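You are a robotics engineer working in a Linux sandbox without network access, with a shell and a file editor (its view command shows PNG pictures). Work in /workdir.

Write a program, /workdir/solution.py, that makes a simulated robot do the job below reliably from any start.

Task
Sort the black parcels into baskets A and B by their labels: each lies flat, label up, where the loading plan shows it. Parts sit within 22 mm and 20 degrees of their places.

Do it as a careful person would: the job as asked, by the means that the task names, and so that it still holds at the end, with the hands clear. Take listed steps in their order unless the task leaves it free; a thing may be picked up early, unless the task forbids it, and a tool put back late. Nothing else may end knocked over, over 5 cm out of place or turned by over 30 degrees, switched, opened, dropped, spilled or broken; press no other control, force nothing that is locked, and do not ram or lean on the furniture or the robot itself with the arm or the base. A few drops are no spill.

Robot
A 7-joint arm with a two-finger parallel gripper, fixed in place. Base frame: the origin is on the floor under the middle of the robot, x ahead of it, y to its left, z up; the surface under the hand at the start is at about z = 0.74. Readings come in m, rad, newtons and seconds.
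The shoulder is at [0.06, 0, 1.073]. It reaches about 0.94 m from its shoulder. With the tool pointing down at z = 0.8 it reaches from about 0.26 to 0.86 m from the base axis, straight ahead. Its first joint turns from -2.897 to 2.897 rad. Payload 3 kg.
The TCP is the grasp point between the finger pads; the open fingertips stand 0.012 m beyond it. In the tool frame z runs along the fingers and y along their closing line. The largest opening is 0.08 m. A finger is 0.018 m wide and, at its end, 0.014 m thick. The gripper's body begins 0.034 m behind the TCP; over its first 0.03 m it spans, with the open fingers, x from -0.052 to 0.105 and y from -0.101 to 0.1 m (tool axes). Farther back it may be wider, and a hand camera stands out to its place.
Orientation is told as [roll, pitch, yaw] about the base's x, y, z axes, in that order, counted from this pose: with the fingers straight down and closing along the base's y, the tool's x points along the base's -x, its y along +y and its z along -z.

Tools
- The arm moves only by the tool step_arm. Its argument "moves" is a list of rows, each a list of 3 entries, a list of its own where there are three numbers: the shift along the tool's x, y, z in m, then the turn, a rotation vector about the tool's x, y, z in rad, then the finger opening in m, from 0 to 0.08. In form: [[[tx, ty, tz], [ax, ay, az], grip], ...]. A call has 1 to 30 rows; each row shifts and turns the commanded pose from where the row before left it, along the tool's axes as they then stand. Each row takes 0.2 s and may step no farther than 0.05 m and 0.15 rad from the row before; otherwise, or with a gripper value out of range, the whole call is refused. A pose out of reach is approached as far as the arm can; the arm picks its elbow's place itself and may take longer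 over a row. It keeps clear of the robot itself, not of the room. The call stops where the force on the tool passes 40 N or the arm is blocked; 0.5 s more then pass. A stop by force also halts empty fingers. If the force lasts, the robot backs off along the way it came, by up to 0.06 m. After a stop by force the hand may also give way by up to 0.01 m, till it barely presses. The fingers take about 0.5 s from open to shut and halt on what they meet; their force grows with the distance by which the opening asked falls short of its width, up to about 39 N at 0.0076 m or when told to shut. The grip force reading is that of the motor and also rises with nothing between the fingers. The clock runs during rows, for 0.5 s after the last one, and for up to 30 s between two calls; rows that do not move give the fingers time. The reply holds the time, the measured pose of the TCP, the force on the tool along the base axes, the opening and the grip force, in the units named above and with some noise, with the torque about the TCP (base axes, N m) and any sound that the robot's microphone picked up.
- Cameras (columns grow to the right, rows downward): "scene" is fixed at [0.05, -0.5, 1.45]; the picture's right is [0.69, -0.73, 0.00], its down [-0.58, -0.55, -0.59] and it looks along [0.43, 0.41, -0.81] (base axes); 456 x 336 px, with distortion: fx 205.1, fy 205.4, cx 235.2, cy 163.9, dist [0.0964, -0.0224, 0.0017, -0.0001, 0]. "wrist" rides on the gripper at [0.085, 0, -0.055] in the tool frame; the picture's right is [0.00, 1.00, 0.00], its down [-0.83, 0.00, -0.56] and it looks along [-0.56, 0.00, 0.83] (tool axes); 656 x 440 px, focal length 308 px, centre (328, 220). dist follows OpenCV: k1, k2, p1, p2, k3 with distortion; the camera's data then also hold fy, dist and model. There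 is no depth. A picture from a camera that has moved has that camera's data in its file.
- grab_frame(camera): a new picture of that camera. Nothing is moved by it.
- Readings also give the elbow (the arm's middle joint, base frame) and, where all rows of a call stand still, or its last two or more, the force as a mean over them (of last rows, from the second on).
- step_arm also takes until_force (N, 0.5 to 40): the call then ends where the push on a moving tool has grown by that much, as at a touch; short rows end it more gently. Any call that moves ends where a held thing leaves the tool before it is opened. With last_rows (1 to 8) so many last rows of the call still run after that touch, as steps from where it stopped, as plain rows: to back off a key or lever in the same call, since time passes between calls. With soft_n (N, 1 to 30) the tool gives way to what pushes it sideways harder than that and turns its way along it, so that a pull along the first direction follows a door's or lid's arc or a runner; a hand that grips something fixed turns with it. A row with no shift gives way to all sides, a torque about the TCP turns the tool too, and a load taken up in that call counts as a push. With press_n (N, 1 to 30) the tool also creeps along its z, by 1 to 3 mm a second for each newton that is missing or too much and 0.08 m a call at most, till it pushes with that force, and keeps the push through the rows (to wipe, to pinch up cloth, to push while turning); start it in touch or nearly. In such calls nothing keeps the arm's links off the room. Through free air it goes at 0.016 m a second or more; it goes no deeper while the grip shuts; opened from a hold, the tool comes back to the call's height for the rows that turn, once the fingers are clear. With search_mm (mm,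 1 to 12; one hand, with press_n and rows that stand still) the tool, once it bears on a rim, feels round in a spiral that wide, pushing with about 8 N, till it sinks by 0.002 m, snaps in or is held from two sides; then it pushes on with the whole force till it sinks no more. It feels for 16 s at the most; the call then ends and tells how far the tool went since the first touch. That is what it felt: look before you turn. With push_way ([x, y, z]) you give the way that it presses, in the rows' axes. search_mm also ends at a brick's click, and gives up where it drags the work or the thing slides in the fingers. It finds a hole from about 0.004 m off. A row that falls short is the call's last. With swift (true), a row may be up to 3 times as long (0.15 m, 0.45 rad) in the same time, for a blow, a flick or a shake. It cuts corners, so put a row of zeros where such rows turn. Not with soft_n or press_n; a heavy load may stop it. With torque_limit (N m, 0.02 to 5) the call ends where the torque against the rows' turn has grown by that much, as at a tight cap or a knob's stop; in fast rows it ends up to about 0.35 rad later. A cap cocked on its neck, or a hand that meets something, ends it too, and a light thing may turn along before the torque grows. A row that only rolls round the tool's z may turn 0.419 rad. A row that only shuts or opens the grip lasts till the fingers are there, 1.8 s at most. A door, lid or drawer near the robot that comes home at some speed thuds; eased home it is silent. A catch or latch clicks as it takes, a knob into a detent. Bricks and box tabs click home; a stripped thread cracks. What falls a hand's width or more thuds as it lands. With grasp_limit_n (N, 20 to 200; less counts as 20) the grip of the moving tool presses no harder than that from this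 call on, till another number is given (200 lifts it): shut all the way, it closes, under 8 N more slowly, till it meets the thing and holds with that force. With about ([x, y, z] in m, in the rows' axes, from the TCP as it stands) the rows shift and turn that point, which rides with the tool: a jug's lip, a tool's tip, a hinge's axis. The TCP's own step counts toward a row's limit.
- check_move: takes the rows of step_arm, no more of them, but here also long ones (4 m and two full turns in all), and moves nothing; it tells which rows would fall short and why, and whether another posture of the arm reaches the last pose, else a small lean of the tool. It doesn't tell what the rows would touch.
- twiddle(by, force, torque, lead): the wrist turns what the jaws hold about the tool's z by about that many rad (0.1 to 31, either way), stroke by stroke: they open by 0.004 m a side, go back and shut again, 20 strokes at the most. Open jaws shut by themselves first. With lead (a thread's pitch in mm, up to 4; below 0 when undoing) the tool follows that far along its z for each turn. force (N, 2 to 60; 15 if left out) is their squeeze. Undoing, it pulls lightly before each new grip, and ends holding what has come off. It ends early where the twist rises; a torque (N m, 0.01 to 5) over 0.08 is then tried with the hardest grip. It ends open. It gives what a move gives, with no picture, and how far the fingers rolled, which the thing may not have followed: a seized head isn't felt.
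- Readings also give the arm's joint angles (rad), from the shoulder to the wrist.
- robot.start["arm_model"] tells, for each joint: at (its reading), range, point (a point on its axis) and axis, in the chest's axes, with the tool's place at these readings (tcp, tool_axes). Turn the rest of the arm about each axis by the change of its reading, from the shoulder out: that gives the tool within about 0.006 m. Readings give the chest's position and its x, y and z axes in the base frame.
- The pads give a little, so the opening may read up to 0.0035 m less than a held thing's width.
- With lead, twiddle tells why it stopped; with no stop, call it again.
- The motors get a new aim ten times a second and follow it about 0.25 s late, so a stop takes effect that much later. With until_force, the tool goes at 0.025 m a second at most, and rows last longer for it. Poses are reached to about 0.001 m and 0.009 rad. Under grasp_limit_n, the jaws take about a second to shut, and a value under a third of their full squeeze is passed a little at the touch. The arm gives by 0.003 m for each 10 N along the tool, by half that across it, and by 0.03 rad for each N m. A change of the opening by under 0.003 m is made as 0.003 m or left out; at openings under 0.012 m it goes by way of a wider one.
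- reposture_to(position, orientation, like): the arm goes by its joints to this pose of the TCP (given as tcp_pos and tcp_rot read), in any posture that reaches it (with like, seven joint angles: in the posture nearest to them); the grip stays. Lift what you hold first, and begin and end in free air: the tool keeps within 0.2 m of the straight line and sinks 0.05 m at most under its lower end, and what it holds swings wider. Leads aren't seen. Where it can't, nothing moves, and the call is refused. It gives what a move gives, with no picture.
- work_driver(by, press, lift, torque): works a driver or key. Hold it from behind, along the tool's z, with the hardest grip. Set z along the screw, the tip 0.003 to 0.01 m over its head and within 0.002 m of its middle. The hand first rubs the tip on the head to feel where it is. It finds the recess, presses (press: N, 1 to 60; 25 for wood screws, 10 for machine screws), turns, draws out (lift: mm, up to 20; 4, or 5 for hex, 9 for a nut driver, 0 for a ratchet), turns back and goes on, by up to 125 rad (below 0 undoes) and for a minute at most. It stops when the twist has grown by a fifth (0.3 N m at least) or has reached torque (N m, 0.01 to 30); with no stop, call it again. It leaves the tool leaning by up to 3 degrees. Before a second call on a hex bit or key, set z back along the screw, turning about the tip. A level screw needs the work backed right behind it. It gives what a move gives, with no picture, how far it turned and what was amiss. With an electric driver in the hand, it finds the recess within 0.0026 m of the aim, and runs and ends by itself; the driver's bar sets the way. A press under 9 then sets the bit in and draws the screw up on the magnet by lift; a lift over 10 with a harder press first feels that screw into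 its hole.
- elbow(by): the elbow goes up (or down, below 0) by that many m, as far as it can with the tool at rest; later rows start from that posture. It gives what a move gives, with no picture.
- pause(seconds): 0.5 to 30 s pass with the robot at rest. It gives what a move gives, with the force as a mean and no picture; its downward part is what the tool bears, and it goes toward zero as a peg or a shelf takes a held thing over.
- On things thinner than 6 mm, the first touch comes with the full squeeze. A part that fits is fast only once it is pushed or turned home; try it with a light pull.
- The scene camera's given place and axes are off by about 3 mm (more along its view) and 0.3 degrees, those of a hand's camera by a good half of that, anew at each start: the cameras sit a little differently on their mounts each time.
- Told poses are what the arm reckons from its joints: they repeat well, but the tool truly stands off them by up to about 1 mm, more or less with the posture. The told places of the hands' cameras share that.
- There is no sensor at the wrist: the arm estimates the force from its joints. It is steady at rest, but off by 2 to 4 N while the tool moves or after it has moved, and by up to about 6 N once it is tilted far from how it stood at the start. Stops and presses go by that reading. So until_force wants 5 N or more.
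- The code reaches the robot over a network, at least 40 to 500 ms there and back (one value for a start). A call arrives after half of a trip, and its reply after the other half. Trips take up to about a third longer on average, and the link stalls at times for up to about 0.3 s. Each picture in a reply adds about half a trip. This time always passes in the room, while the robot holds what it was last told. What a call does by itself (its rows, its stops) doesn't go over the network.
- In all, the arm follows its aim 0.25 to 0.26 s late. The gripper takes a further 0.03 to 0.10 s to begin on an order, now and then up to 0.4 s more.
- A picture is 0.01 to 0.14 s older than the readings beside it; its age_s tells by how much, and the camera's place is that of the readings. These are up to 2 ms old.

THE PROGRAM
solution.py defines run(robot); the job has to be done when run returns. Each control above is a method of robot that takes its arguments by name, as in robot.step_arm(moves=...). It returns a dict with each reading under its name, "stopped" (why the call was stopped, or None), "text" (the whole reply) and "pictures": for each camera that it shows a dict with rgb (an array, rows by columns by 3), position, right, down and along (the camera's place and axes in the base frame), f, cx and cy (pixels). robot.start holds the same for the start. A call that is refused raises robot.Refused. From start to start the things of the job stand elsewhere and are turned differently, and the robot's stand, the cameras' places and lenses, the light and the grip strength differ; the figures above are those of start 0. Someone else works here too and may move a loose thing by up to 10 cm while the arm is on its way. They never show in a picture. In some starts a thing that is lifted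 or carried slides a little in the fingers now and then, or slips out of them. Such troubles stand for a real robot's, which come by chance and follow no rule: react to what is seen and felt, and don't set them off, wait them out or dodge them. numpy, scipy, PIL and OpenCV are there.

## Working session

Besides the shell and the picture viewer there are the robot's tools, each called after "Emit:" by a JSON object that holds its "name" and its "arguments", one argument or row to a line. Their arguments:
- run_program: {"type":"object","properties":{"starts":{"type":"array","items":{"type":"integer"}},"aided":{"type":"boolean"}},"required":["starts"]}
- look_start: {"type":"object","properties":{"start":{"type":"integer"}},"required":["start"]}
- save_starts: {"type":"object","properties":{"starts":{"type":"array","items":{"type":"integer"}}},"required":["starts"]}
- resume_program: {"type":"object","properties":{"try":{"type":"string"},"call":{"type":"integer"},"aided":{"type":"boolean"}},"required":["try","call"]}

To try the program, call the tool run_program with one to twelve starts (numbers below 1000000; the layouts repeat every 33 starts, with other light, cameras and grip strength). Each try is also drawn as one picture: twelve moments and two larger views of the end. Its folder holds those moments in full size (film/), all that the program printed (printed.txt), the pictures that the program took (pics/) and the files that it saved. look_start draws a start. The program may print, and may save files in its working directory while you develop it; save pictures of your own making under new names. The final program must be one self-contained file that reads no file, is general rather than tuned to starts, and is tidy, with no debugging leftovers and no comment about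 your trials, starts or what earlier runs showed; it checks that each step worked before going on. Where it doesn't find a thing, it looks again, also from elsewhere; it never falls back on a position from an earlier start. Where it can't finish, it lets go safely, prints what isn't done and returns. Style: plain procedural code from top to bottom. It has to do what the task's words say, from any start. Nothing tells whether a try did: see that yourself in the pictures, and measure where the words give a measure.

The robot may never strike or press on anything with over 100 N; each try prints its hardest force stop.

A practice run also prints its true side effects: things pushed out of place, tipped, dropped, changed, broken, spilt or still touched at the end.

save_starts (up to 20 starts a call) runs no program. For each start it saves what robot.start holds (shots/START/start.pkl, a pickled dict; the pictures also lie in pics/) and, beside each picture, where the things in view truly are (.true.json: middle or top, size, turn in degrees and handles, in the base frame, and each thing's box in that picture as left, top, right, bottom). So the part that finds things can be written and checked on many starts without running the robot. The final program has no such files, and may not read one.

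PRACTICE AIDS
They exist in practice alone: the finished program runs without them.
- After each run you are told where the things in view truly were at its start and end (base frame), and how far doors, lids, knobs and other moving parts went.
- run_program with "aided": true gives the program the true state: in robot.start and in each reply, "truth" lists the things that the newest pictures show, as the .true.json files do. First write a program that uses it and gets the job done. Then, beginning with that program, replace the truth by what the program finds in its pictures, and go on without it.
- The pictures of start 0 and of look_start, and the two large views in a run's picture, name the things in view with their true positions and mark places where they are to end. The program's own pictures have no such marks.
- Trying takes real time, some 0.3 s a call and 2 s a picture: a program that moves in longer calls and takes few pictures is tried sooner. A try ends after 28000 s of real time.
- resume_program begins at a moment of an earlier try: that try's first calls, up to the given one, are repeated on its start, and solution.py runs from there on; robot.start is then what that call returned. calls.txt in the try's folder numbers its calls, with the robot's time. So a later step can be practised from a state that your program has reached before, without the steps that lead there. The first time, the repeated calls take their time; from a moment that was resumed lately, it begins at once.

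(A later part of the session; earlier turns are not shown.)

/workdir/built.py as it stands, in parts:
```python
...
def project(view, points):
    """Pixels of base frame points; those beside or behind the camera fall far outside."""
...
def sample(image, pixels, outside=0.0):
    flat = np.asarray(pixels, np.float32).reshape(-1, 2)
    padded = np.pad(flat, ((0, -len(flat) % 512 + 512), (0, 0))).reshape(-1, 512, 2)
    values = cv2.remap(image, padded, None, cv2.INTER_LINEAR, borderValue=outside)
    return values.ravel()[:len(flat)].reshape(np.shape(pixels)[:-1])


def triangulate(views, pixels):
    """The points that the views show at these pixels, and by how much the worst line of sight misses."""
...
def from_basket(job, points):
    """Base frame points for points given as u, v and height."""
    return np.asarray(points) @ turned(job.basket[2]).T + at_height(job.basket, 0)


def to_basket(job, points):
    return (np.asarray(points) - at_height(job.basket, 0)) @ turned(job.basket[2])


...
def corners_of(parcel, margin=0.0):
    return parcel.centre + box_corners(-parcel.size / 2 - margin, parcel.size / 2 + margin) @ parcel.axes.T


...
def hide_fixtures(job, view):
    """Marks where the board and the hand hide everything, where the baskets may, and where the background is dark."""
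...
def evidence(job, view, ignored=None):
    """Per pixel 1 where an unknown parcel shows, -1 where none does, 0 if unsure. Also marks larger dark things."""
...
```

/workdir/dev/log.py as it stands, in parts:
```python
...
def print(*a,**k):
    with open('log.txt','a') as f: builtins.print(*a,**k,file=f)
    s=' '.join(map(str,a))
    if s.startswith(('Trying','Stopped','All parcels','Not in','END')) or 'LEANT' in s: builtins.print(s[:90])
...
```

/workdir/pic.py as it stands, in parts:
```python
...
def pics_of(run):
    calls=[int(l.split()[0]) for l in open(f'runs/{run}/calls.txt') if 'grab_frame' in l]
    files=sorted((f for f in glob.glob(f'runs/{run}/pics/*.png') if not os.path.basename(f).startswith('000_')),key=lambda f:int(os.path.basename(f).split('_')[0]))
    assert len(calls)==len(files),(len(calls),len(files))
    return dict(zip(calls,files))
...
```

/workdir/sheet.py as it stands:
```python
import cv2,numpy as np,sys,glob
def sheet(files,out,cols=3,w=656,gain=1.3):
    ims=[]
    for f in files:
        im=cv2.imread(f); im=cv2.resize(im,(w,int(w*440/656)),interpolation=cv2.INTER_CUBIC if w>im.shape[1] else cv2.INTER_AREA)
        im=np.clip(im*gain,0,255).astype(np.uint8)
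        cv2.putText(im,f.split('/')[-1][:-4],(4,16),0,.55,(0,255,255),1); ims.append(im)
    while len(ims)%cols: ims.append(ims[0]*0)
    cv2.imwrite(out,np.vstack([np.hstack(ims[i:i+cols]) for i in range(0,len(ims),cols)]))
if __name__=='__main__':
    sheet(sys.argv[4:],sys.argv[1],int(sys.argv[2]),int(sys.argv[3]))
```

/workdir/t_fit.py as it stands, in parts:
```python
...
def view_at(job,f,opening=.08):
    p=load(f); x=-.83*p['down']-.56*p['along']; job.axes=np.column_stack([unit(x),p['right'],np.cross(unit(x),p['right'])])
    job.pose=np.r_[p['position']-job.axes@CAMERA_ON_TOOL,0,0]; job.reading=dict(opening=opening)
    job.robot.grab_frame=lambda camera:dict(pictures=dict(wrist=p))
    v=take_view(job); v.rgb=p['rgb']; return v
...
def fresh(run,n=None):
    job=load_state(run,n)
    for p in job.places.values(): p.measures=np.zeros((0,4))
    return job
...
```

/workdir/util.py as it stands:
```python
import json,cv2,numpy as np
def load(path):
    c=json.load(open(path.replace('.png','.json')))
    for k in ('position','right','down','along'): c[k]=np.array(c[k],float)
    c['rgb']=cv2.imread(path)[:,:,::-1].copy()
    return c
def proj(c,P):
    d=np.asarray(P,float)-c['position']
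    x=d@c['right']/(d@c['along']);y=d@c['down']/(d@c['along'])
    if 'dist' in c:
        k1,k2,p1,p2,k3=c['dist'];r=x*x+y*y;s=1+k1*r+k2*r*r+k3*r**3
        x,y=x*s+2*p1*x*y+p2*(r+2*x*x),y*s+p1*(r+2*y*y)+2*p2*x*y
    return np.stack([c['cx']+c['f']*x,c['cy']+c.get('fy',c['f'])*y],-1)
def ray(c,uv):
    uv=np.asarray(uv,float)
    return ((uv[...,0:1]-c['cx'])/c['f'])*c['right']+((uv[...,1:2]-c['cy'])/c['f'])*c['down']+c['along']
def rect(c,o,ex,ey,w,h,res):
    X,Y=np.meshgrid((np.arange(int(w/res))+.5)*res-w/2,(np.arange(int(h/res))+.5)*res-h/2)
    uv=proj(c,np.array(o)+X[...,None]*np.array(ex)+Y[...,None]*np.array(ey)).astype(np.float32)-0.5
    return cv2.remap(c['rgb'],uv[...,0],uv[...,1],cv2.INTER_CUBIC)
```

```bash
cd /workdir && cat src/80_act.py src/90_main.py; cat dev/log.py; cat build.sh ed.py lg.sh t_state.py t_fit.py pic.py jt.py chk.py
```

```text
# ---------------------------------------------------------------- doing a step

def close_in(job, parcel, pose):
    """Checks a parcel from close by. Gives it as seen, and the pose moved along with it."""
    lookout = backed_off(pose, 0.06)
    in_sight = pose[4] > -1 and label_up(parcel) and clearance(job, obstacles(job), lookout, WIDEST) > 0.008
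    path = route(job, lookout) if in_sight else None
    if path is not None:
        follow_route(job, path)
        view = take_view(job)
    else:
        view = view_from(job, parcel.centre, pose[3], 10, 0.19)
    before = changed(parcel)
    note_view(job, view)
    seen = next((other for other in job.parcels if other is parcel or (other.code and other.code == parcel.code)), None)
    if seen is None and any(other.view is view and level_distance(other.centre, before.centre) < 0.027
                            for other in job.parcels):
        raise Replan
    if seen is None or not (seen.view is view or refit_dark_parcel(job, view, seen)):
        forget(job, [parcel])
        job.letdowns.append(before.centre)
        raise Mishap("a parcel is not where it was")
    turn = Rotation.from_matrix(seen.axes @ before.axes.T).as_rotvec(degrees=True)
    if np.linalg.norm(seen.centre - before.centre) > 0.012 or np.linalg.norm(turn) > 12:
        raise Replan
    point = seen.centre + turned(turn[2]) @ (pose[:3] - before.centre)
    if lies_on_ground(job, seen) and label_up(seen) and abs(pose[2] - before.centre[2]) < half_height(before):
        point[2] = max(point[2], pose[2])
    return seen, make_pose(point, pose[3] + turn[2], pose[4])


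def pick_up(job, parcel, grip):
    parcel, pose = close_in(job, parcel, grip.pose)
    grip = next(possible(job, obstacles(job, parcel), parcel, [changed(grip, pose=pose)], 0.001), None)
    if grip is None:
        raise Replan
    set_fingers(job, grip.opening)
    travel(job, backed_off(pose, STAND_OFF))
    lose_track(job, parcel)
    if feel_towards(job, pose) > 0.004:
        raise Mishap("the fingers met something on their way to a parcel")
    set_fingers(job, 0)
    width = job.reading["opening"]
    if width < EMPTY_GRIP or (lies_ready(job, parcel) and abs(width - grip.width) > 0.007):
        job.letdowns.append(parcel.centre)
        set_fingers(job, grip.opening)
        raise Mishap("the fingers did not close on the parcel")
    job.held = Record(parcel=parcel, pose=job.pose.copy(), width=width, turn=0)


def lose_track(job, parcel):
    """Drops what is known of a parcel's place, as it is about to be moved."""
    forget(job, [parcel])
    if parcel.code:
        job.places[parcel.code].sightings = []


def check_hold(job):
    if abs(job.reading["opening"] - job.held.width) > 0.008:
        raise Mishap("the parcel is no longer held as it was")


def let_go(job, play):
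    move(job, [raised(job.pose, job.pose[2] + 0.001)])
    set_fingers(job, job.held.width + play)
    job.held = None


def put_down(job, pose, play):
    """Feels the held parcel down, lets go of it and backs off."""
    travel(job, raised(pose, pose[2] + (0.035 if not in_basket(job, pose[:3]) else 0.075)))
    check_hold(job)
    left = feel_towards(job, raised(pose, pose[2] - 0.004))
    check_hold(job)
    if left > (0.01 if in_basket(job, pose[:3]) else 0.03):
        raise Mishap("the parcel met something on its way down")
    parcel = carried(job.held.parcel, job.held.pose, job.pose)
    if np.abs(parcel.axes[2]).max() > 0.97:
        vertical = parcel.axes[:, np.abs(parcel.axes[2]).argmax()]
        parcel.axes = Rotation.align_vectors([np.sign(vertical[2]) * UP], [vertical])[0].as_matrix() @ parcel.axes
        parcel.centre[2] = ground_at(job, parcel.centre) + half_height(parcel)
    let_go(job, play)
    job.parcels.append(parcel)
    follow(job, way_in(job.pose)[2:4], 0.015)
    return parcel


def look_again(job, parcel):
    """Sees where a parcel came to lie after it was handled."""
    set_fingers(job, WIDEST)
    if in_basket(job, parcel.centre):
        view = look_into_basket(job, parcel.centre, job.pose[3])
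    else:
        view = look_at(job, parcel.centre, job.pose[3], 25, 0.24)
    seen = not any(other is parcel for other in job.parcels) or (
        lies_on_ground(job, parcel) and not label_up(parcel) and refit_dark_parcel(job, view, parcel))
    if not seen or len(job.parcels) < len(job.places):
        forget(job, [parcel])
        inspect(job, parcel.centre)


def carry(job, step):
    pick_up(job, step.parcel, step.grip)
    look_again(job, put_down(job, step.poses[1] + (job.held.pose - step.grip.pose) * [0, 0, 1, 0, 0], 0.016))


def check_load(job):
    """Checks over the basket that the parcel has not slid in the fingers and that the basket has not moved."""
    view, held = take_view(job), job.held
    load = carried(held.parcel, held.pose, job.pose)
    quad = find_labels(view, list(job.places)).get(load.code)
    if quad is not None:
        top = load.axes[:, 2] * (load.size[2] / 2 - 0.001)
        middle, axes, _ = fit_label(view, quad, job.places[load.code].label, load.centre + top, load.axes)
        print('in hand',((middle-load.centre-top)@load.axes*1e3).round(1),round(np.degrees(np.arcsin(axes[2,0])),1))  # DEV
        if abs(axes[2, 0]) > 0.16 or np.linalg.norm(middle - load.centre - top) > 0.004:
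            load = changed(load, centre=middle - axes[:, 2] * np.linalg.norm(top), axes=axes)
            held.parcel, held.pose = load, job.pose.copy()
    else: print('in hand: no label')  # DEV
    view.blocked |= silhouette(view, corners_of(load, 0.006))
    basket, _, share = fit_rim([view], job.basket, (10, 4))
    print('hover rim',((basket-job.basket)*[1e3,1e3,1]).round(1),round(share,2))  # DEV
    if share < 0.3 or level_distance(basket, job.basket) > 0.006:
        look_down_on_baskets(job, job.basket)


def stow(job, step):
    pick_up(job, step.parcel, step.grip)
    travel(job, raised(step.poses[1], BASKET_TOP + 0.05))
    check_hold(job)
    check_load(job)
    release = basket_release(job, obstacles(job), job.held.parcel, job.held)
    if release is None:
        raise Mishap("there is no room in the basket for the parcel as it is held")
    look_again(job, put_down(job, release, RELEASE_PLAY))


def drag(job, step):
    parcel, pose = close_in(job, step.parcel, step.poses[0])
    set_fingers(job, step.opening)
    travel(job, raised(pose, pose[2] + 0.025))
    lose_track(job, parcel)
    feel_towards(job, raised(pose, pose[2] - 0.008))
    if not job.reading["stopped"] or job.pose[2] > pose[2] + 0.016:
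        raise Mishap("the fingers did not come down on the parcel")
    start = raised(job.pose, np.clip(pose[2], job.pose[2] - 0.0025, job.pose[2]) - 0.0015)
    shift = step.poses[1][:3] - step.poses[0][:3]
    follow(job, [start, shifted(start, shift)], 0.008)
    follow(job, [raised(job.pose, job.pose[2] + 0.04)])
    job.parcels.append(changed(parcel, centre=parcel.centre + shift))
    look_again(job, job.parcels[-1])


def push(job, step):
    parcel = step.parcel
    set_fingers(job, step.openings[0])
    travel(job, raised(step.poses[0], BASKET_TOP + 0.005))
    lose_track(job, parcel)
    for opening, start, end in zip(step.openings, step.poses[::2], step.poses[1::2]):
        if feel_towards(job, start) > 0.004:
            raise Mishap("the fingers met something in the basket")
        set_fingers(job, opening)
        follow(job, [end], 0.005)
    back = 0.005 * unit(start[:3] - end[:3])
    follow(job, [shifted(end, back), raised(shifted(end, back), BASKET_TOP + 0.005)], 0.02)
    place = job.places[parcel.code]
    job.parcels.append(changed(parcel, centre=from_basket(job, [place.u, place.v, parcel.centre[2]])))
    look_again(job, job.parcels[-1])


def lift_clear(job):
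    if job.pose[2] < BASKET_TOP:
        away = backed_off(job.pose, 0.035)
        move(job, [away, raised(away, max(away[2], BASKET_TOP + 0.03))], 0.02)


def set_down_here(job):
    """Feels what the hand holds down right below it, lets go and lifts the hand."""
    if job.held is not None:
        feel_towards(job, raised(job.pose, TABLE + FINGER_TIP))
        let_go(job, RELEASE_PLAY)
    lift_clear(job)


def free_hand(job):
    """Lifts the hand clear and sets what it still holds down: on a free spot, or failing that right below."""
    set_fingers(job, job.opening)
    if job.reading["opening"] < EMPTY_GRIP:
        job.held = None
    job.doubts.append(job.pose[:3])
    lift_clear(job)
    if job.held is not None:
        job.held.width = job.reading["opening"]
        releases = islice(table_releases(job, obstacles(job), job.held.parcel, job.held, False), 12)
        pose = next((pose for pose in releases
                     if not worn_out(job, pose) and route(job, raised(pose, pose[2] + 0.035))), None)
        if pose is None:
            set_down_here(job)
        else:
            job.tried.append(pose)
            forget(job, [put_down(job, pose, 0.016)])
        job.doubts.append(job.pose[:3])
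    set_fingers(job, WIDEST)


# ---------------------------------------------------------------- the job

def persist(job, stage):
    """Does a stage of the preparation, and again from higher up if it goes wrong."""
    for _ in range(2):
        try:
            return stage(job)
        except Mishap as mishap:
            print(f"Trying again: {mishap}.")
            move(job, [raised(job.pose, max(job.pose[2], FREE_HEIGHT))])
            unwind(job)
    return stage(job)


def give_up_on_one(job):
    """Stops waiting for an end row parcel, so that the others can be loaded. Tells whether there was one."""
    placed = [parcel.code for parcel in job.parcels if at_home(job, parcel)]
    missing = [code for code, place in job.places.items()
               if code not in placed + job.given_up and abs(place.v) > END_ROW]
    job.given_up += missing[:1]
    return bool(missing)


def load_baskets(job):
    """Takes step after step until a fresh look at both baskets leaves nothing to do."""
    upset, checked, searches, checks = False, False, 0, 0
    for _ in range(STEPS_PER_PARCEL * len(job.places)):
        step = None
        try:
            if upset:
                free_hand(job)
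                upset = False
            unwind(job)
            clear_doubts(job)
            if len(job.parcels) < len(job.places) and searches < 3:
                search(job)
                searches += len(job.parcels) < len(job.places)
            step = choose_step(job)
            dev_step(job, step)  # DEV
            if step is not None:
                checked = False
                job.tried.append(step.poses[0])
                step.action(job, step)
            elif not checked:
                checked, checks = True, checks + 1
                job.tried = [] if checks < 3 else job.tried
                check_baskets(job)
                job.doubts = [parcel.centre for parcel in job.parcels if not in_basket(job, parcel.centre)]
            elif not give_up_on_one(job):
                return
        except Replan:
            print('replan')  # DEV
            set_fingers(job, WIDEST)
        except (Mishap, job.robot.Refused) as mishap:
            print(f"Trying again: {mishap}.")
            upset = True
            if step is not None:
                job.doubts.append(step.parcel.centre)


def run(robot):
    job = Record(robot=robot, shoulder=np.array([0.06, 0.0, robot.start["chest position"][2]]), opening=WIDEST,
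                 basket=None, sides=None, camera_fix=None, board=np.zeros((0, 3)), places={}, table=None,
                 clutter=[], gaps=[], parcels=[], held=None, doubts=[], letdowns=[], tried=[], given_up=[])
    note_reading(job, robot.start)
    dev_start(job)  # DEV
    try:
        persist(job, find_baskets)
        persist(job, read_plan)
        persist(job, survey_table)
        load_baskets(job)
        free_hand(job)
        look_down_on_baskets(job, job.basket)
    except (Mishap, robot.Refused) as mishap:
        print(f"Stopped: {mishap}.")
        set_down_here(job)
    dev_end(job)  # DEV
    done = [parcel.code for parcel in job.parcels if at_home(job, parcel)]
    left = sorted(set(job.places) - set(done))
    print("All parcels are in their places." if done and not left else f"Not in place: {', '.join(left) or 'all'}.")

SIZES=dict(A1=(.084,.042,.023),A2=(.076,.044,.032),A3=(.066,.038,.025),A4=(.086,.04,.028),A5=(.072,.045,.021),A6=(.078,.036,.029),A7=(.068,.042,.034),B1=(.082,.044,.03),B2=(.07,.04,.027),B3=(.086,.045,.021),B4=(.074,.037,.026),B5=(.066,.041,.031),B6=(.08,.043,.024))
import time, pickle, traceback
np.set_printoptions(suppress=True, linewidth=200)
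class Spy:
    def __init__(s,robot): s.r=robot; s.start=robot.start; s.Refused=robot.Refused; s.n=0; s.T={}; s.J=[]
    def __getattr__(s,name):
        def call(**k):
            s.n+=1; out=getattr(s.r,name)(**k)
            if out.get('stopped') and 'as much as was asked' not in out['stopped']: print(f'   #{s.n} stopped:',out['stopped'],out.get('tcp_pos'),out.get('contact_force'))
            if name=='check_move' and 'row ' in str(out.get('would fall short','')): print(f'   #{s.n} short:',str(out['would fall short'])[:110])
            if name=='step_arm':
                s.J.append((s.n,out['t'],out['tcp_pos'],out['tcp_rot'],out['joint angles'],out['opening']))
                for key in out:
                    if 'leant' in key: print(f'   #{s.n} LEANT',key)
            for t in out.get('truth') or []:
                if 'parcel' in t['name']: s.T[[c for c,v in SIZES.items() if sorted(v)==sorted(t['size'])][0]]=t
                else: s.T[t['name']]=t
            return out
        return call
def dev_start(job):
    job.robot=Spy(job.robot); job.t0=time.process_time(); job.states=[]
def dev_dump(job):
    P=[Record(**{k:v for k,v in vars(p).items() if k!='view'},view=None) for p in job.parcels]
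    job.states.append(dict(n=job.robot.n,basket=job.basket,board=job.board,clutter=job.clutter,gaps=job.gaps,parcels=P,pose=job.pose,table=getattr(job,'table',None),places={c:changed(p,sightings=[]) for c,p in job.places.items()},camera_fix=job.camera_fix))
    pickle.dump(job.states,open('states.pkl','wb')); pickle.dump(job.robot.J,open('joints.pkl','wb'))
def dev_step(job,step):
    dev_dump(job)
    head=f"== #{job.robot.n} t={job.reading['t']:.0f} cpu={time.process_time()-job.t0:.0f} n={len(job.parcels)}"
    if step is None: print(head,'check'); return
    p=step.parcel; uv=lambda q:(to_basket(job,q[:3])*1e3).round()
    print(head,step.action.__name__,p.code,uv(p.centre),'yaw',round(wrap(heading(p.axes[:,0])-job.basket[2])),'up',p.axes[2].round(2),'size',(p.size*1e3).round(),'|',[(*uv(q).astype(int).tolist(),round(wrap(q[3]-job.basket[2])),round(q[4])) for q in step.poses])
def dev_end(job):
    dev_dump(job)
    print('END #',job.robot.n,'t',job.reading['t'],'cpu',round(time.process_time()-job.t0))
    for p in sorted(job.parcels,key=lambda p:p.code or ''):
        if p.code:
            e=misplacement(job,p); print(f'{p.code} {e[0]*1e3:.0f},{e[1]*1e3:.0f},{e[2]:.0f}',end=' | ')
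    print()
import builtins
def print(*a,**k):
    with open('log.txt','a') as f: builtins.print(*a,**k,file=f)
    s=' '.join(map(str,a))
    if s.startswith(('Trying','Stopped','All parcels','Not in','END')) or 'LEANT' in s: builtins.print(s[:90])
def dev_end(job):
    dev_dump(job)
    E=[(np.hypot(*misplacement(job,p)[:2]),abs(misplacement(job,p)[2])) for p in job.parcels if p.code]
    print('END #',job.robot.n,'n',len(job.parcels),'worst',(np.max(E,0)*[1e3,1]).round(1) if E else None)
#!/bin/bash
# build.sh dev | final
cd /workdir
if [ "$1" = final ]; then cat src/*.py | grep -v '# DEV$' | python3 -c "import sys,re;print(re.sub(r'\n{4,}','\n\n\n',sys.stdin.read()).rstrip())" > solution.py
else cat src/*.py dev/log.py > solution.py; fi
python3 -c "import ast;ast.parse(open('solution.py').read())"; python3 -m pyflakes solution.py 2>/dev/null; wc -l solution.py
import re
def sub(f,a,b,n=1):
    f='/workdir/src/'+f if '/' not in f else f
    s=open(f).read(); assert s.count(a)>=1,(f,a); open(f,'w').write(s.replace(a,b) if n==0 else s.replace(a,b,n))
def repl(f,name,new):
    f='/workdir/src/'+f
    s=open(f).read(); m=re.search(r'^def '+name+r'\(.*?(?=^def |^# ---|^[A-Z_, ]+ = |\Z)',s,re.S|re.M); assert m,name
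    open(f,'w').write(s[:m.start()]+new.strip('\n')+('\n\n\n' if m.end()<len(s) else '\n')+s[m.end():] if new.strip() else s[:m.start()]+s[m.end():])
#!/bin/bash
# compact log
grep -v "the force on the tool changed by as much" runs/$1/log.txt | grep -v "^in hand: no" | grep -v "^hover rim" | grep -v "^refit" | sed -E 's/ cpu=[0-9]+//; s/up \[-?0\. +-?0\. +1\.\] //; s/size \[[^]]*\] //' | awk '/ push /{print substr($0,1,60); next} {print substr($0,1,'${2:-170}')}'
from lib import *
import sys, types
sys.modules['solution']=built
np.set_printoptions(suppress=True, linewidth=200, precision=4)
class FakeRobot:
    class Refused(Exception): pass
    def check_move(s,moves): return {}
def load_state(run,n=None):
    S=pickle.load(open(f'/workdir/runs/{run}/states.pkl','rb'))
    s=S[-1] if n is None else [x for x in S if x['n']==n][0]
    job=Record(**s); job.robot=FakeRobot(); job.shoulder=np.array([.06,0,1.073]); job.opening=.08; job.held=None; job.reading=dict(opening=.08)
    job.axes=tool_axes(job.pose); job.doubts=[]; job.given_up=[]; job.tried=[]; job.letdowns=[]; job.gaps=s.get("gaps",[])
    if not isinstance(job.clutter,list): job.clutter=[job.clutter]
    return job
# replays survey and inspect views through the dark parcel fit
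from t_state import *
from pic import pics_of
import time, multiprocessing as mp, io, contextlib
def view_at(job,f,opening=.08):
    p=load(f); x=-.83*p['down']-.56*p['along']; job.axes=np.column_stack([unit(x),p['right'],np.cross(unit(x),p['right'])])
    job.pose=np.r_[p['position']-job.axes@CAMERA_ON_TOOL,0,0]; job.reading=dict(opening=opening)
    job.robot.grab_frame=lambda camera:dict(pictures=dict(wrist=p))
    v=take_view(job); v.rgb=p['rgb']; return v
def overlay(job,views,parcel,size=250):
    out=[]
    for v in views:
        im=v.rgb.copy(); sg=evidence(job,v,parcel)[0]
        im=np.uint8(np.clip(im*1.3+np.dstack([(sg==1)*50,(sg==-.2)*50,(sg==0)*70]),0,255))
        px=project(v,corners_of(parcel))
        for a in range(8):
            for b in (1,2,4):
                if a&b==0: cv2.line(im,tuple(np.int32(px[a]*16)),tuple(np.int32(px[a|b]*16)),(255,255,0),1,cv2.LINE_AA,4)
        cv2.polylines(im,[np.int32(project(v,label_corners(parcel,.66*parcel.size[:2])))],True,(0,255,255),1)
        c=np.int32(np.clip(px.mean(0),0,[655,439])); im=np.pad(im,((90,90),(90,90),(0,0)))[c[1]:c[1]+180,c[0]:c[0]+180]
        out.append(cv2.resize(im,(size,size)))
    return np.hstack(out+[np.zeros_like(out[0])]*(4-len(out)))
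def fresh(run,n=None):
    job=load_state(run,n)
    for p in job.places.values(): p.measures=np.zeros((0,4))
    return job
def survey(run):
    cv2.setNumThreads(1); out=io.StringIO(); ims=[]
    with contextlib.redirect_stdout(out):
        S=pickle.load(open(f'runs/{run}/states.pkl','rb')); job=fresh(run,S[0]['n']); old=[p for p in job.parcels if not p.code]; nc=len(job.clutter)
        [setattr(p,'label',None) or p.size.__setitem__(2,.027) for p in job.places.values()]; job.parcels=[]; job.clutter=np.zeros((0,3)); F=[f for c,f in pics_of(run).items() if c<=S[0]['n']][-8:]; t=time.time()
        for part in (F,):
            V=[view_at(job,f) for f in part]
            for v in V: note_view(job,v)
            n=len(job.parcels); note_all(job,V); note_clutter(job,V)
            ims+=[overlay(job,V[:4] if to_basket(job,p.centre)[0]<0 else V[4:],p) for p in job.parcels[n:]]
        print(run,len(job.parcels),'clutter',nc,len(job.clutter),np.round([to_basket(job,job.clutter).min(0)[:2],to_basket(job,job.clutter).max(0)[:2]],2).tolist(),'H',[round((p.size[2]-SIZES[c][2])*1e3) for c,p in job.places.items()],round(time.time()-t),'old',[((to_basket(job,p.centre)*1e3).round().tolist(),round(wrap(heading(p.axes[:,0])-job.basket[2],180))) for p in old],'new yaw',[round(wrap(heading(p.axes[:,0])-job.basket[2],180)) for p in job.parcels if not p.code])
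    return out.getvalue(),ims
if __name__=='__main__':
    with mp.Pool(2) as p: R=p.map(survey,sys.argv[1:],1)
    print(''.join(r[0] for r in R)); ims=sum((r[1] for r in R),[]); ims+=[np.zeros_like(ims[0])]*(len(ims)%2)
    cv2.imwrite('v/a.png',cv2.resize(np.vstack([np.hstack(ims[k:k+2]) for k in range(0,len(ims),2)]),None,fx=.75,fy=.75,interpolation=cv2.INTER_AREA)[...,::-1])
import glob,sys,os
def pics_of(run):
    calls=[int(l.split()[0]) for l in open(f'runs/{run}/calls.txt') if 'grab_frame' in l]
    files=sorted((f for f in glob.glob(f'runs/{run}/pics/*.png') if not os.path.basename(f).startswith('000_')),key=lambda f:int(os.path.basename(f).split('_')[0]))
    assert len(calls)==len(files),(len(calls),len(files))
    return dict(zip(calls,files))
if __name__=='__main__':
    from sheet import sheet
    P=pics_of(sys.argv[1]); a,b=int(sys.argv[2]),int(sys.argv[3])
    sel=[(c,f) for c,f in P.items() if a<=c<=b]; print([(c,os.path.basename(f)) for c,f in sel])
    cols=int(sys.argv[4]) if len(sys.argv)>4 else 3
    sheet([f for c,f in sel],'v/a.png',cols,1500//cols if cols>2 else 656)
"""jt.py run from to: hand poses in the basket frame"""
import pickle,sys,numpy as np
from scipy.spatial.transform import Rotation
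from types import SimpleNamespace
np.set_printoptions(suppress=True,linewidth=200,precision=2)
run,a,b=sys.argv[1],int(sys.argv[2]),int(sys.argv[3])
B=pickle.load(open(f'runs/{run}/states.pkl','rb'))[0]['basket']; c,s=np.cos(np.radians(B[2])),np.sin(np.radians(B[2]))
for n,t,p,r,j,o in pickle.load(open(f'runs/{run}/joints.pkl','rb')):
    if a<=n<=b:
        A=Rotation.from_euler('xyz',r).as_matrix()@np.diag([-1,1,-1]); d=np.array(p[:2])-B[:2]
        print(n,round(t,1),(np.r_[d@[c,s],d@[-s,c],p[2]]*1e3).round().astype(int),'yaw',round((np.degrees(np.arctan2(A[1,1],A[0,1]))-90-B[2]+180)%360-180),'tilt',round(np.degrees(np.arctan2(A[2,0],-A[2,2]))),np.array(j),o)
"""chk.py < pasted 'truly, at the end' lines: worst true distance and turn from the plan's places."""
import re,sys,numpy as np
C='A1 A2 A3 A4 A5 A6 A7 B1 B2 B3 B4 B5 B6'.split()
def place(c):
    k=int(c[1])-1
    return np.array([(-1 if c[0]=='A' else 1)*.1225+(-1,1)[k%2]*.0474,(.097,.0323,-.0323,-.097)[k//2]])
for line in sys.stdin:
    if not line.strip(): continue
    name,rest=line.split(':',1)
    N=np.array(re.findall(r'-?\d+\.?\d*',rest),float).reshape(-1,4); P,b=N[:13],N[13]
    a=np.radians(b[3]); R=np.array([[np.cos(a),-np.sin(a)],[np.sin(a),np.cos(a)]])
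    d=np.array([np.linalg.norm((p[:2]-b[:2])@R-place(c)) for p,c in zip(P,C)]); t=np.abs((P[:,3]-b[3]+180)%360-180)
    print(name,f'worst {d.max()*1e3:.1f} mm ({C[d.argmax()]}), {t.max():.0f} deg, z {P[:,2].min()}..{P[:,2].max()}')
```

```bash
cd /workdir && ls runs | tail -30; ls shots | head -30; python3 - <<'E'
import json,glob
for f in sorted(glob.glob('shots/*/pics/*scene*.true.json'))[:3]:
    print(f); T=json.load(open(f)); 
    for t in (T if isinstance(T,list) else T['things']):
        if 'parcel' not in t['name']: print('  ',t)
E
./lg.sh 022_start83 150 | head -30
```

```text
018_start34
018_start4
018_start7
019_start12
019_start14
019_start37
019_start44
020_start15
020_start16
020_start17
020_start18
020_start19
021_start33
021_start35
021_start38
021_start39
021_start40
021_start43
022_start67
022_start69
022_start70
022_start74
022_start75
022_start77
022_start78
022_start79
022_start80
022_start81
022_start82
022_start83
0
1
10
11
12
13
14
15
16
17
18
19
2
3
4
5
6
7
8
9
shots/10/pics/000_scene.true.json
   {'name': 'double basket', 'centre': [0.339, 0.438, 0.785], 'size': [0.485, 0.308, 0.089], 'yaw': -45.0, 'tilt': 0, 'foot_top_z': [0.74, 0.829], 'box': [128, 126, 304, 258]}
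shots/15/pics/000_scene.true.json
   {'name': 'double basket', 'centre': [0.45, -0.03, 0.785], 'size': [0.485, 0.308, 0.089], 'yaw': -90.0, 'tilt': 0, 'foot_top_z': [0.74, 0.829], 'box': [150, 119, 261, 200]}
shots/16/pics/000_scene.true.json
basket [  0.3404   0.3671 -45.0406] [-1.  -1.4 -0.3  1.3 -0.5  2. ] 0.99 tags 2.06
   drift 3.4
   merits 0.66 0.62 blob [333.  43. 753.] [ 0.  0. -1.] [66. 36. 27.] 4.0 0.92
   merits 0.67 0.57 blob [-404.  -36.  753.] [ 0.  0. -1.] [74. 38. 27.] 2.0 0.94
== #45 t=62 n=13 stow B1 [-486. -111.  754.] yaw -12 | [(-486, -111, 756, 168, 0), (75, 26, 759, -180, 0)]
== #72 t=110 n=13 push B1 [ 75.  27. 758.] yaw 0 | [(76, -27
== #89 t=138 n=13 stow B5 [-361.   90.  754.] yaw -34 | [(-361, 90, 756, 146, 0), (76, -27, 759, -180, 0)]
   #101 stopped: stopped in row 4: the held thing left the tool; the commanded pose is now the measured one [0.1487, 0.686, 0.8691] [0.3, 1.7, -0.2]
Trying again: a move ended early (stopped in row 4: the held thing left the tool; the commanded pose is now the measured one).
   merits 0.42 0.4 blob [-382.   23.  759.] [0. 1. 0.] [66. 39. 27.] 3.0 0.87
== #113 t=171 n=13 stow B2 [-304. -138.  754.] yaw 34 | [(-312, -144, 756, 34, 0), (160, 27, 759, 0, 0)]
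   drift 3.2
== #138 t=212 n=13 push B2 [170.  27. 757.] yaw 0 | [(169, -
== #155 t=239 n=13 stow A1 [400. 145. 752.] yaw 11 | [(400, 145, 756, -169, 0), (-170, 26, 759, -180, 0)]
in hand [-0.2 -0.1 -0.6] 0.2
== #181 t=284 n=13 push A1 [-169.   25.  755.] yaw 0 | [(-16
== #198 t=312 n=13 carry None [-404.  -36.  753.] yaw -96 up [ 0.  0. -1.] | [(-406, -57, 759, -96, 45), (-427, -95, 798, -66, -45)]
== #220 t=349 n=13 carry None [-424. -101.  777.] yaw -170 up [ 1.  0. -0.] | [(-422, -106, 798, 116, -45), (-469, -109, 759, -154, 45)]
unwind [ 1.16  1.06  1.49  1.22 -1.25  2.06 -0.48] [ 1.82  0.52  0.14  1.3  -0.39  1.62 -0.81]
== #244 t=396 n=13 stow B4 [-448. -100.  754.] yaw 26 | [(-448, -100, 756, 26, 0), (170, 27, 759, 0, 0)]
== #268 t=436 n=13 push B4 [169.  26. 756.] yaw 0 | [(169, -
== #281 t=456 n=13 carry None [-382.   23.  759.] yaw 29 up [0. 1. 0.] | [(-397, 15, 759, -151, 45), (-425, -75, 790, 119, -45)]
   drift 3.4
Trying again: a move ended early (short of its goal).
   #305 short: row 2, 3, 4 (row 2: the arm would meet the robot's body; short by 0.075 m and 0.681 rad; another posture of th
   #306 short: row 2, 3, 4 (row 2: the arm would meet the robot's body; short by 0.06 m and 0.698 rad; another posture of the
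   #307 short: row 2, 3, 4 (row 2: the arm would meet the robot's body; short by 0.046 m and 0.698 rad; another posture of th
   #308 short: row 2, 3, 4 (row 2: the arm would meet the robot's body; short by 0.031 m and 0.698 rad; another posture of th
   #309 short: row 2, 3, 4 (row 2: joint 6 at its end (1 is at the shoulder); short by 0.005 m and 0.419 rad; another posture
   #310 short: row 2, 3, 4 (row 2: the arm would meet the robot's body; short by 0.004 m and 0.524 rad; another posture of th
```

```bash
cd /workdir && cat > t_sv.py <<'E'
import sys,pickle
from pic import pics_of
from sheet import sheet
fs=[]
for run in sys.argv[1:]:
    S=pickle.load(open(f'runs/{run}/states.pkl','rb'))
    F=[f for c,f in pics_of(run).items() if c<=S[0]['n']]
    fs+=F[-8:-4]
sheet(fs,'v/a.png',4,400)
E
python3 t_sv.py 022_start69 022_start83 022_start78 022_start77; for r in 69 83 78 77; do python3 - <<E
import pickle
from pic import pics_of
S=pickle.load(open('runs/022_start$r/states.pkl','rb')); print($r,S[0]['n'],[c for c in pics_of('022_start$r') if c<=S[0]['n']])
E
done
```

```text
69 44 [1, 4, 7, 10, 13, 16, 19, 22, 25, 28, 31, 34, 37, 40, 43]
83 45 [1, 4, 7, 10, 13, 16, 19, 22, 25, 28, 31, 35, 38, 41, 44]
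78 141 [1, 4, 7, 10, 13, 16, 19, 22, 25, 28, 31, 34, 37, 40, 43, 46, 49, 52, 55, 58, 61, 64, 67, 70, 74, 77, 80, 83, 86, 89, 92, 95, 98, 101, 104, 107, 110, 113, 116, 119, 122, 125, 128, 131, 134, 137, 140]
77 45 [1, 4, 7, 10, 13, 16, 19, 22, 25, 28, 31, 35, 38, 41, 44]
```

View /workdir/v/a.png

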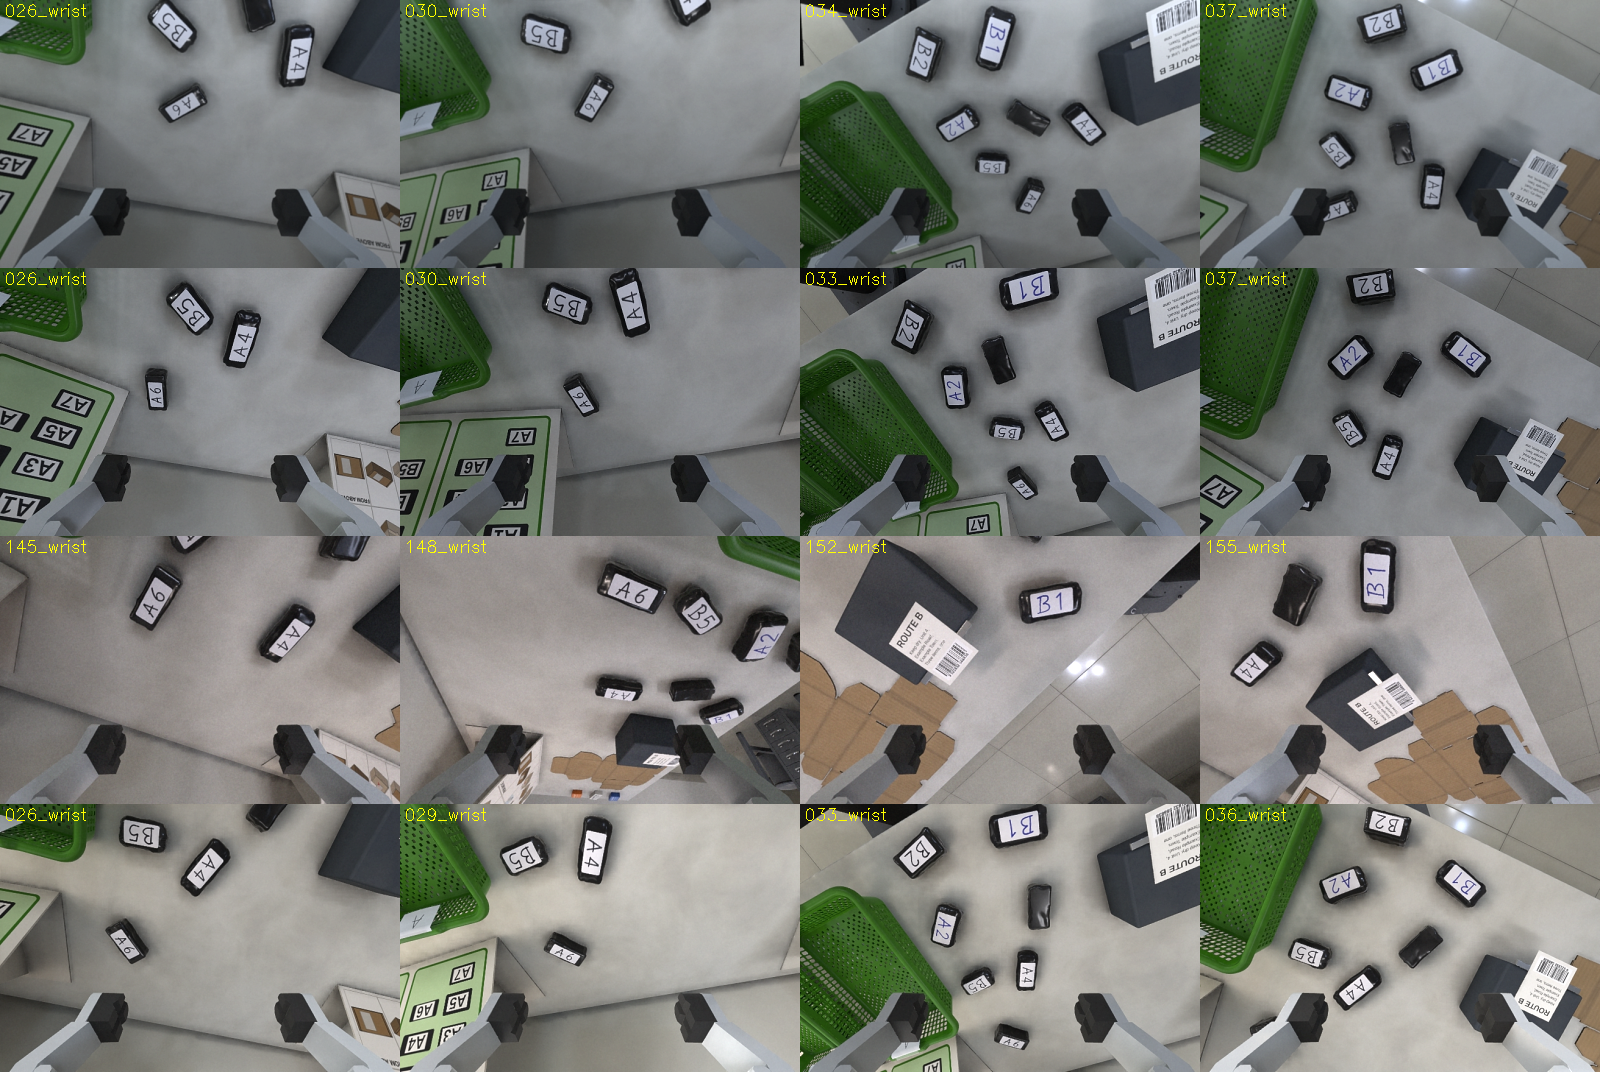

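```bash
cd /workdir && python3 - <<'E'
import cv2,numpy as np
a=cv2.imread('runs/022_start78/pics/152_wrist.png'); b=cv2.imread('runs/022_start78/pics/155_wrist.png')
def g(im,x0,y0):
    c=cv2.resize(im[y0:y0+280,x0:x0+280],None,fx=3,fy=3,interpolation=cv2.INTER_CUBIC)
    c=np.uint8(255*(c/255)**.6)
    for k in range(0,280,20):
        cv2.putText(c,str(x0+k),(k*3,10),0,.35,(0,255,255)); cv2.putText(c,str(y0+k),(0,k*3+4),0,.35,(0,255,255))
        for m in range(0,280,20): cv2.circle(c,(k*3,m*3),1,(0,0,255))
    return c
cv2.imwrite('v/a.png',np.hstack([g(a,40,0),g(b,160,140)]))
E
```

```text
(no output)
```

View /workdir/v/a.png

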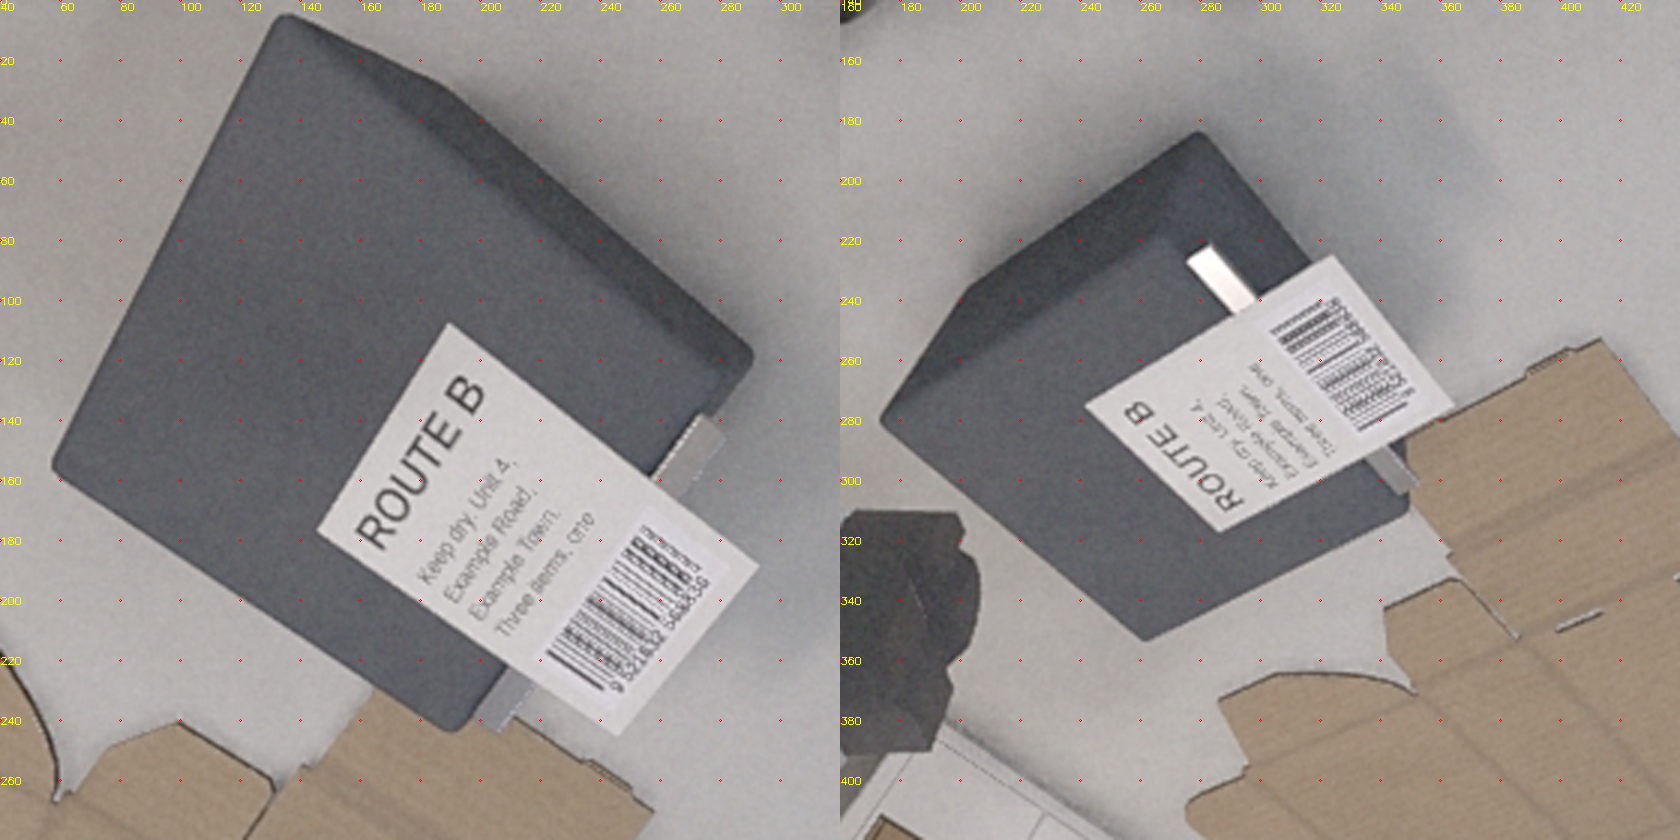

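```bash
cd /workdir && cat lib.py; python3 - <<'E'
from t_fit import *
run='022_start78'; job=fresh(run,141)
A=view_at(job,f'runs/{run}/pics/152_wrist.png'); B=view_at(job,f'runs/{run}/pics/155_wrist.png')
def a(x,y): return [40+x/3,y/3]
def b(x,y): return [160+(x-840)/3,140+y/3]
P=dict(l1=(a(449,323),b(1085,405)),l2=(a(317,530),b(1220,532)),l3=(a(760,567),b(1333,255)),l4=(a(620,736),b(1456,405)),
 back1=(a(280,12),b(880,420)),back2=(a(50,468),b(1145,642)),front2=(a(455,735),b(1412,512)),foot1=(a(755,355),b(1200,130)),footb=(a(445,88),b(968,290)),bar1=(a(725,435),b(1211,243)),bar2=(a(497,733),b(1420,485)))
for k,(p,q) in P.items():
    X,m=triangulate([A,B],[np.array([p]),np.array([q])]); print(k,(to_basket(job,X[0])*1e3).round(),round(m*1e3,1))
print([(to_basket(job,c).min(0),to_basket(job,c).max(0)) for c in job.clutter])
import glob
for r in sorted(glob.glob('runs/02[0-2]_*')):
    r=r[5:]; S=pickle.load(open(f'runs/{r}/states.pkl','rb')); job=fresh(r,S[0]['n'])
    print(r,[((to_basket(job,c).min(0)[:2]*1e3).round().tolist(),(to_basket(job,c).max(0)[:2]*1e3).round().tolist()) for c in job.clutter],[((to_basket(job,c)[:,0].min()*1e3).round(),(to_basket(job,c)[:,0].max()*1e3).round()) for c in job.gaps[:2] if len(c)], 'leftmost parcel',(min(to_basket(job,corners_of(p))[:,0].min() for p in job.parcels)*1e3).round(),'rightmost',(max(to_basket(job,corners_of(p))[:,0].max() for p in job.parcels)*1e3).round())
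E
```

```text
import glob,os,pickle,json,sys
_src=''.join(open(f).read() for f in sorted(glob.glob('/workdir/src/*.py')))
open('/workdir/built.py','w').write(_src)
from built import *
import built
from util import load
SIZES=dict(A1=(.084,.042,.023),A2=(.076,.044,.032),A3=(.066,.038,.025),A4=(.086,.04,.028),A5=(.072,.045,.021),A6=(.078,.036,.029),A7=(.068,.042,.034),B1=(.082,.044,.03),B2=(.07,.04,.027),B3=(.086,.045,.021),B4=(.074,.037,.026),B5=(.066,.041,.031),B6=(.08,.043,.024))
CODES=list(SIZES)
def truth_of(entries):
    T={}
    for e in entries:
        for t in e.get('truth') or []:
            if 'parcel' in t['name']:
                T[[k for k,v in SIZES.items() if sorted(v)==sorted(t['size'])][0]]=t
            else: T[t['name']]=t
    return T
l1 [-599.   22.  816.] 0.2
l2 [-660.   23.  816.] 0.4
l3 [-600.  -63.  815.] 0.1
l4 [-659.  -63.  815.] 0.3
back1 [-572.   79.  811.] 0.2
back2 [-687.   78.  813.] 0.4
front2 [-686.  -30.  815.] 0.6
foot1 [-571.  -30.  744.] 0.2
footb [-570.   72.  749.] 0.4
bar1 [-581.  -37.  811.] 0.1
bar2 [-679.  -38.  815.] 0.4
[(array([-0.6903, -0.0214,  0.74  ]), array([-0.5703,  0.0867,  0.82  ]))]
020_start15 [([-678.0, -22.0], [-570.0, 74.0]), ([30.0, 278.0], [78.0, 326.0])] [(np.float64(558.0), np.float64(594.0))] leftmost parcel -552.0 rightmost 532.0
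020_start16 [([-678.0, -22.0], [-570.0, 74.0])] [(np.float64(558.0), np.float64(594.0))] leftmost parcel -506.0 rightmost 531.0
020_start17 [([-678.0, -22.0], [-570.0, 86.0])] [(np.float64(558.0), np.float64(594.0))] leftmost parcel -530.0 rightmost 456.0
020_start18 [([-690.0, -34.0], [-558.0, 98.0])] [(np.float64(558.0), np.float64(594.0))] leftmost parcel -549.0 rightmost 534.0
020_start19 [([-690.0, -22.0], [-570.0, 86.0])] [(np.float64(558.0), np.float64(594.0))] leftmost parcel -540.0 rightmost 504.0
021_start33 [([-678.0, -22.0], [-570.0, 74.0])] [(np.float64(558.0), np.float64(594.0))] leftmost parcel -561.0 rightmost 543.0
021_start35 [([-678.0, -22.0], [-570.0, 74.0])] [(np.float64(558.0), np.float64(594.0))] leftmost parcel -535.0 rightmost 482.0
021_start38 [([-678.0, -22.0], [-570.0, 86.0])] [(np.float64(558.0), np.float64(594.0))] leftmost parcel -501.0 rightmost 505.0
021_start39 [([-702.0, -34.0], [-570.0, 98.0])] [(np.float64(558.0), np.float64(594.0))] leftmost parcel -531.0 rightmost 534.0
021_start40 [([-690.0, -22.0], [-570.0, 86.0])] [(np.float64(558.0), np.float64(594.0))] leftmost parcel -559.0 rightmost 527.0
021_start43 [([-690.0, -34.0], [-558.0, 98.0])] [(np.float64(558.0), np.float64(594.0))] leftmost parcel -543.0 rightmost 512.0
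022_start67 [([-678.0, -22.0], [-570.0, 86.0])] [(np.float64(564.0), np.float64(594.0))] leftmost parcel -511.0 rightmost 525.0
022_start69 [] [(np.float64(558.0), np.float64(594.0))] leftmost parcel -600.0 rightmost 495.0
022_start70 [([-690.0, -22.0], [-570.0, 86.0])] [(np.float64(558.0), np.float64(594.0))] leftmost parcel -548.0 rightmost 539.0
022_start74 [([-690.0, -22.0], [-570.0, 86.0])] [(np.float64(558.0), np.float64(594.0))] leftmost parcel -535.0 rightmost 487.0
022_start75 [([-678.0, -22.0], [-570.0, 74.0])] [(np.float64(558.0), np.float64(594.0))] leftmost parcel -529.0 rightmost 524.0
022_start77 [([-678.0, -22.0], [-570.0, 74.0])] [(np.float64(558.0), np.float64(618.0))] leftmost parcel -517.0 rightmost 483.0
022_start78 [([-690.0, -21.0], [-570.0, 87.0])] [(np.float64(209.0), np.float64(594.0))] leftmost parcel -546.0 rightmost 508.0
022_start79 [([-618.0, -22.0], [-570.0, 74.0])] [(np.float64(558.0), np.float64(594.0))] leftmost parcel -475.0 rightmost 524.0
022_start80 [([-678.0, -22.0], [-570.0, 74.0])] [(np.float64(558.0), np.float64(594.0))] leftmost parcel -555.0 rightmost 495.0
022_start81 [([-666.0, -22.0], [-570.0, 74.0])] [(np.float64(558.0), np.float64(594.0))] leftmost parcel -551.0 rightmost 530.0
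022_start82 [([-678.0, -22.0], [-570.0, 74.0])] [(np.float64(558.0), np.float64(600.0))] leftmost parcel -508.0 rightmost 531.0
022_start83 [([-690.0, -22.0], [-570.0, 86.0])] [(np.float64(558.0), np.float64(594.0))] leftmost parcel -531.0 rightmost 457.0
```

```bash
cd /workdir && cat > t_bg.py <<'E'
from t_fit import *
def survey_views(run):
    S=pickle.load(open(f'runs/{run}/states.pkl','rb')); job=fresh(run,S[0]['n'])
    F=list(pics_of(run).values()); calls=list(pics_of(run))
    # the survey begins after the plan was read: the first pictures after the last board picture
    k=7
    while True:
        p=load(F[k]); 
        u=to_basket(job,np.array(p['position']))[0]
        if u<-.25: break
        k+=1
    job.parcels=[p for p in job.parcels if p.code]; job.clutter=[]; job.gaps=[]
    V=[view_at(job,f) for f in F[k:k+8]]
    for v in V: hide_fixtures(job,v)
    return job,V
def show(job,v):
    sg,large=evidence(job,v)
    im=np.uint8(np.clip(v.rgb*1.2+np.dstack([(sg==1)*120,(sg==-.2)*60+large*120,(sg==0)*70]),0,255))
    return cv2.resize(im,(400,268),interpolation=cv2.INTER_AREA)
if __name__=='__main__':
    rows=[]
    for run in sys.argv[1:]:
        job,V=survey_views(run)
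        ims=[show(job,v) for v in V]; rows+=[np.hstack(ims[:4]),np.hstack(ims[4:])]
        print(run,[round(float(np.median(v.bright[v.hue<.07]))) for v in V],[round(float(np.median(sample(v.bright,project(v,from_basket(job,[[-.59,.05,.815]])),np.nan)))) if np.isfinite(sample(v.bright,project(v,from_basket(job,[[-.59,.05,.815]])),np.nan)).all() else None for v in V[:4]])
    cv2.imwrite('v/a.png',np.vstack(rows)[...,::-1])
E
python3 t_bg.py 022_start69 022_start78
```

```text
022_start69 [104, 101, 102, 103, 104, 112, 144, 146] [62, None, 59, 39]
022_start78 [114, 122, 115, 120, 92, 94, 103, 113] [59, None, 59, 32]
```

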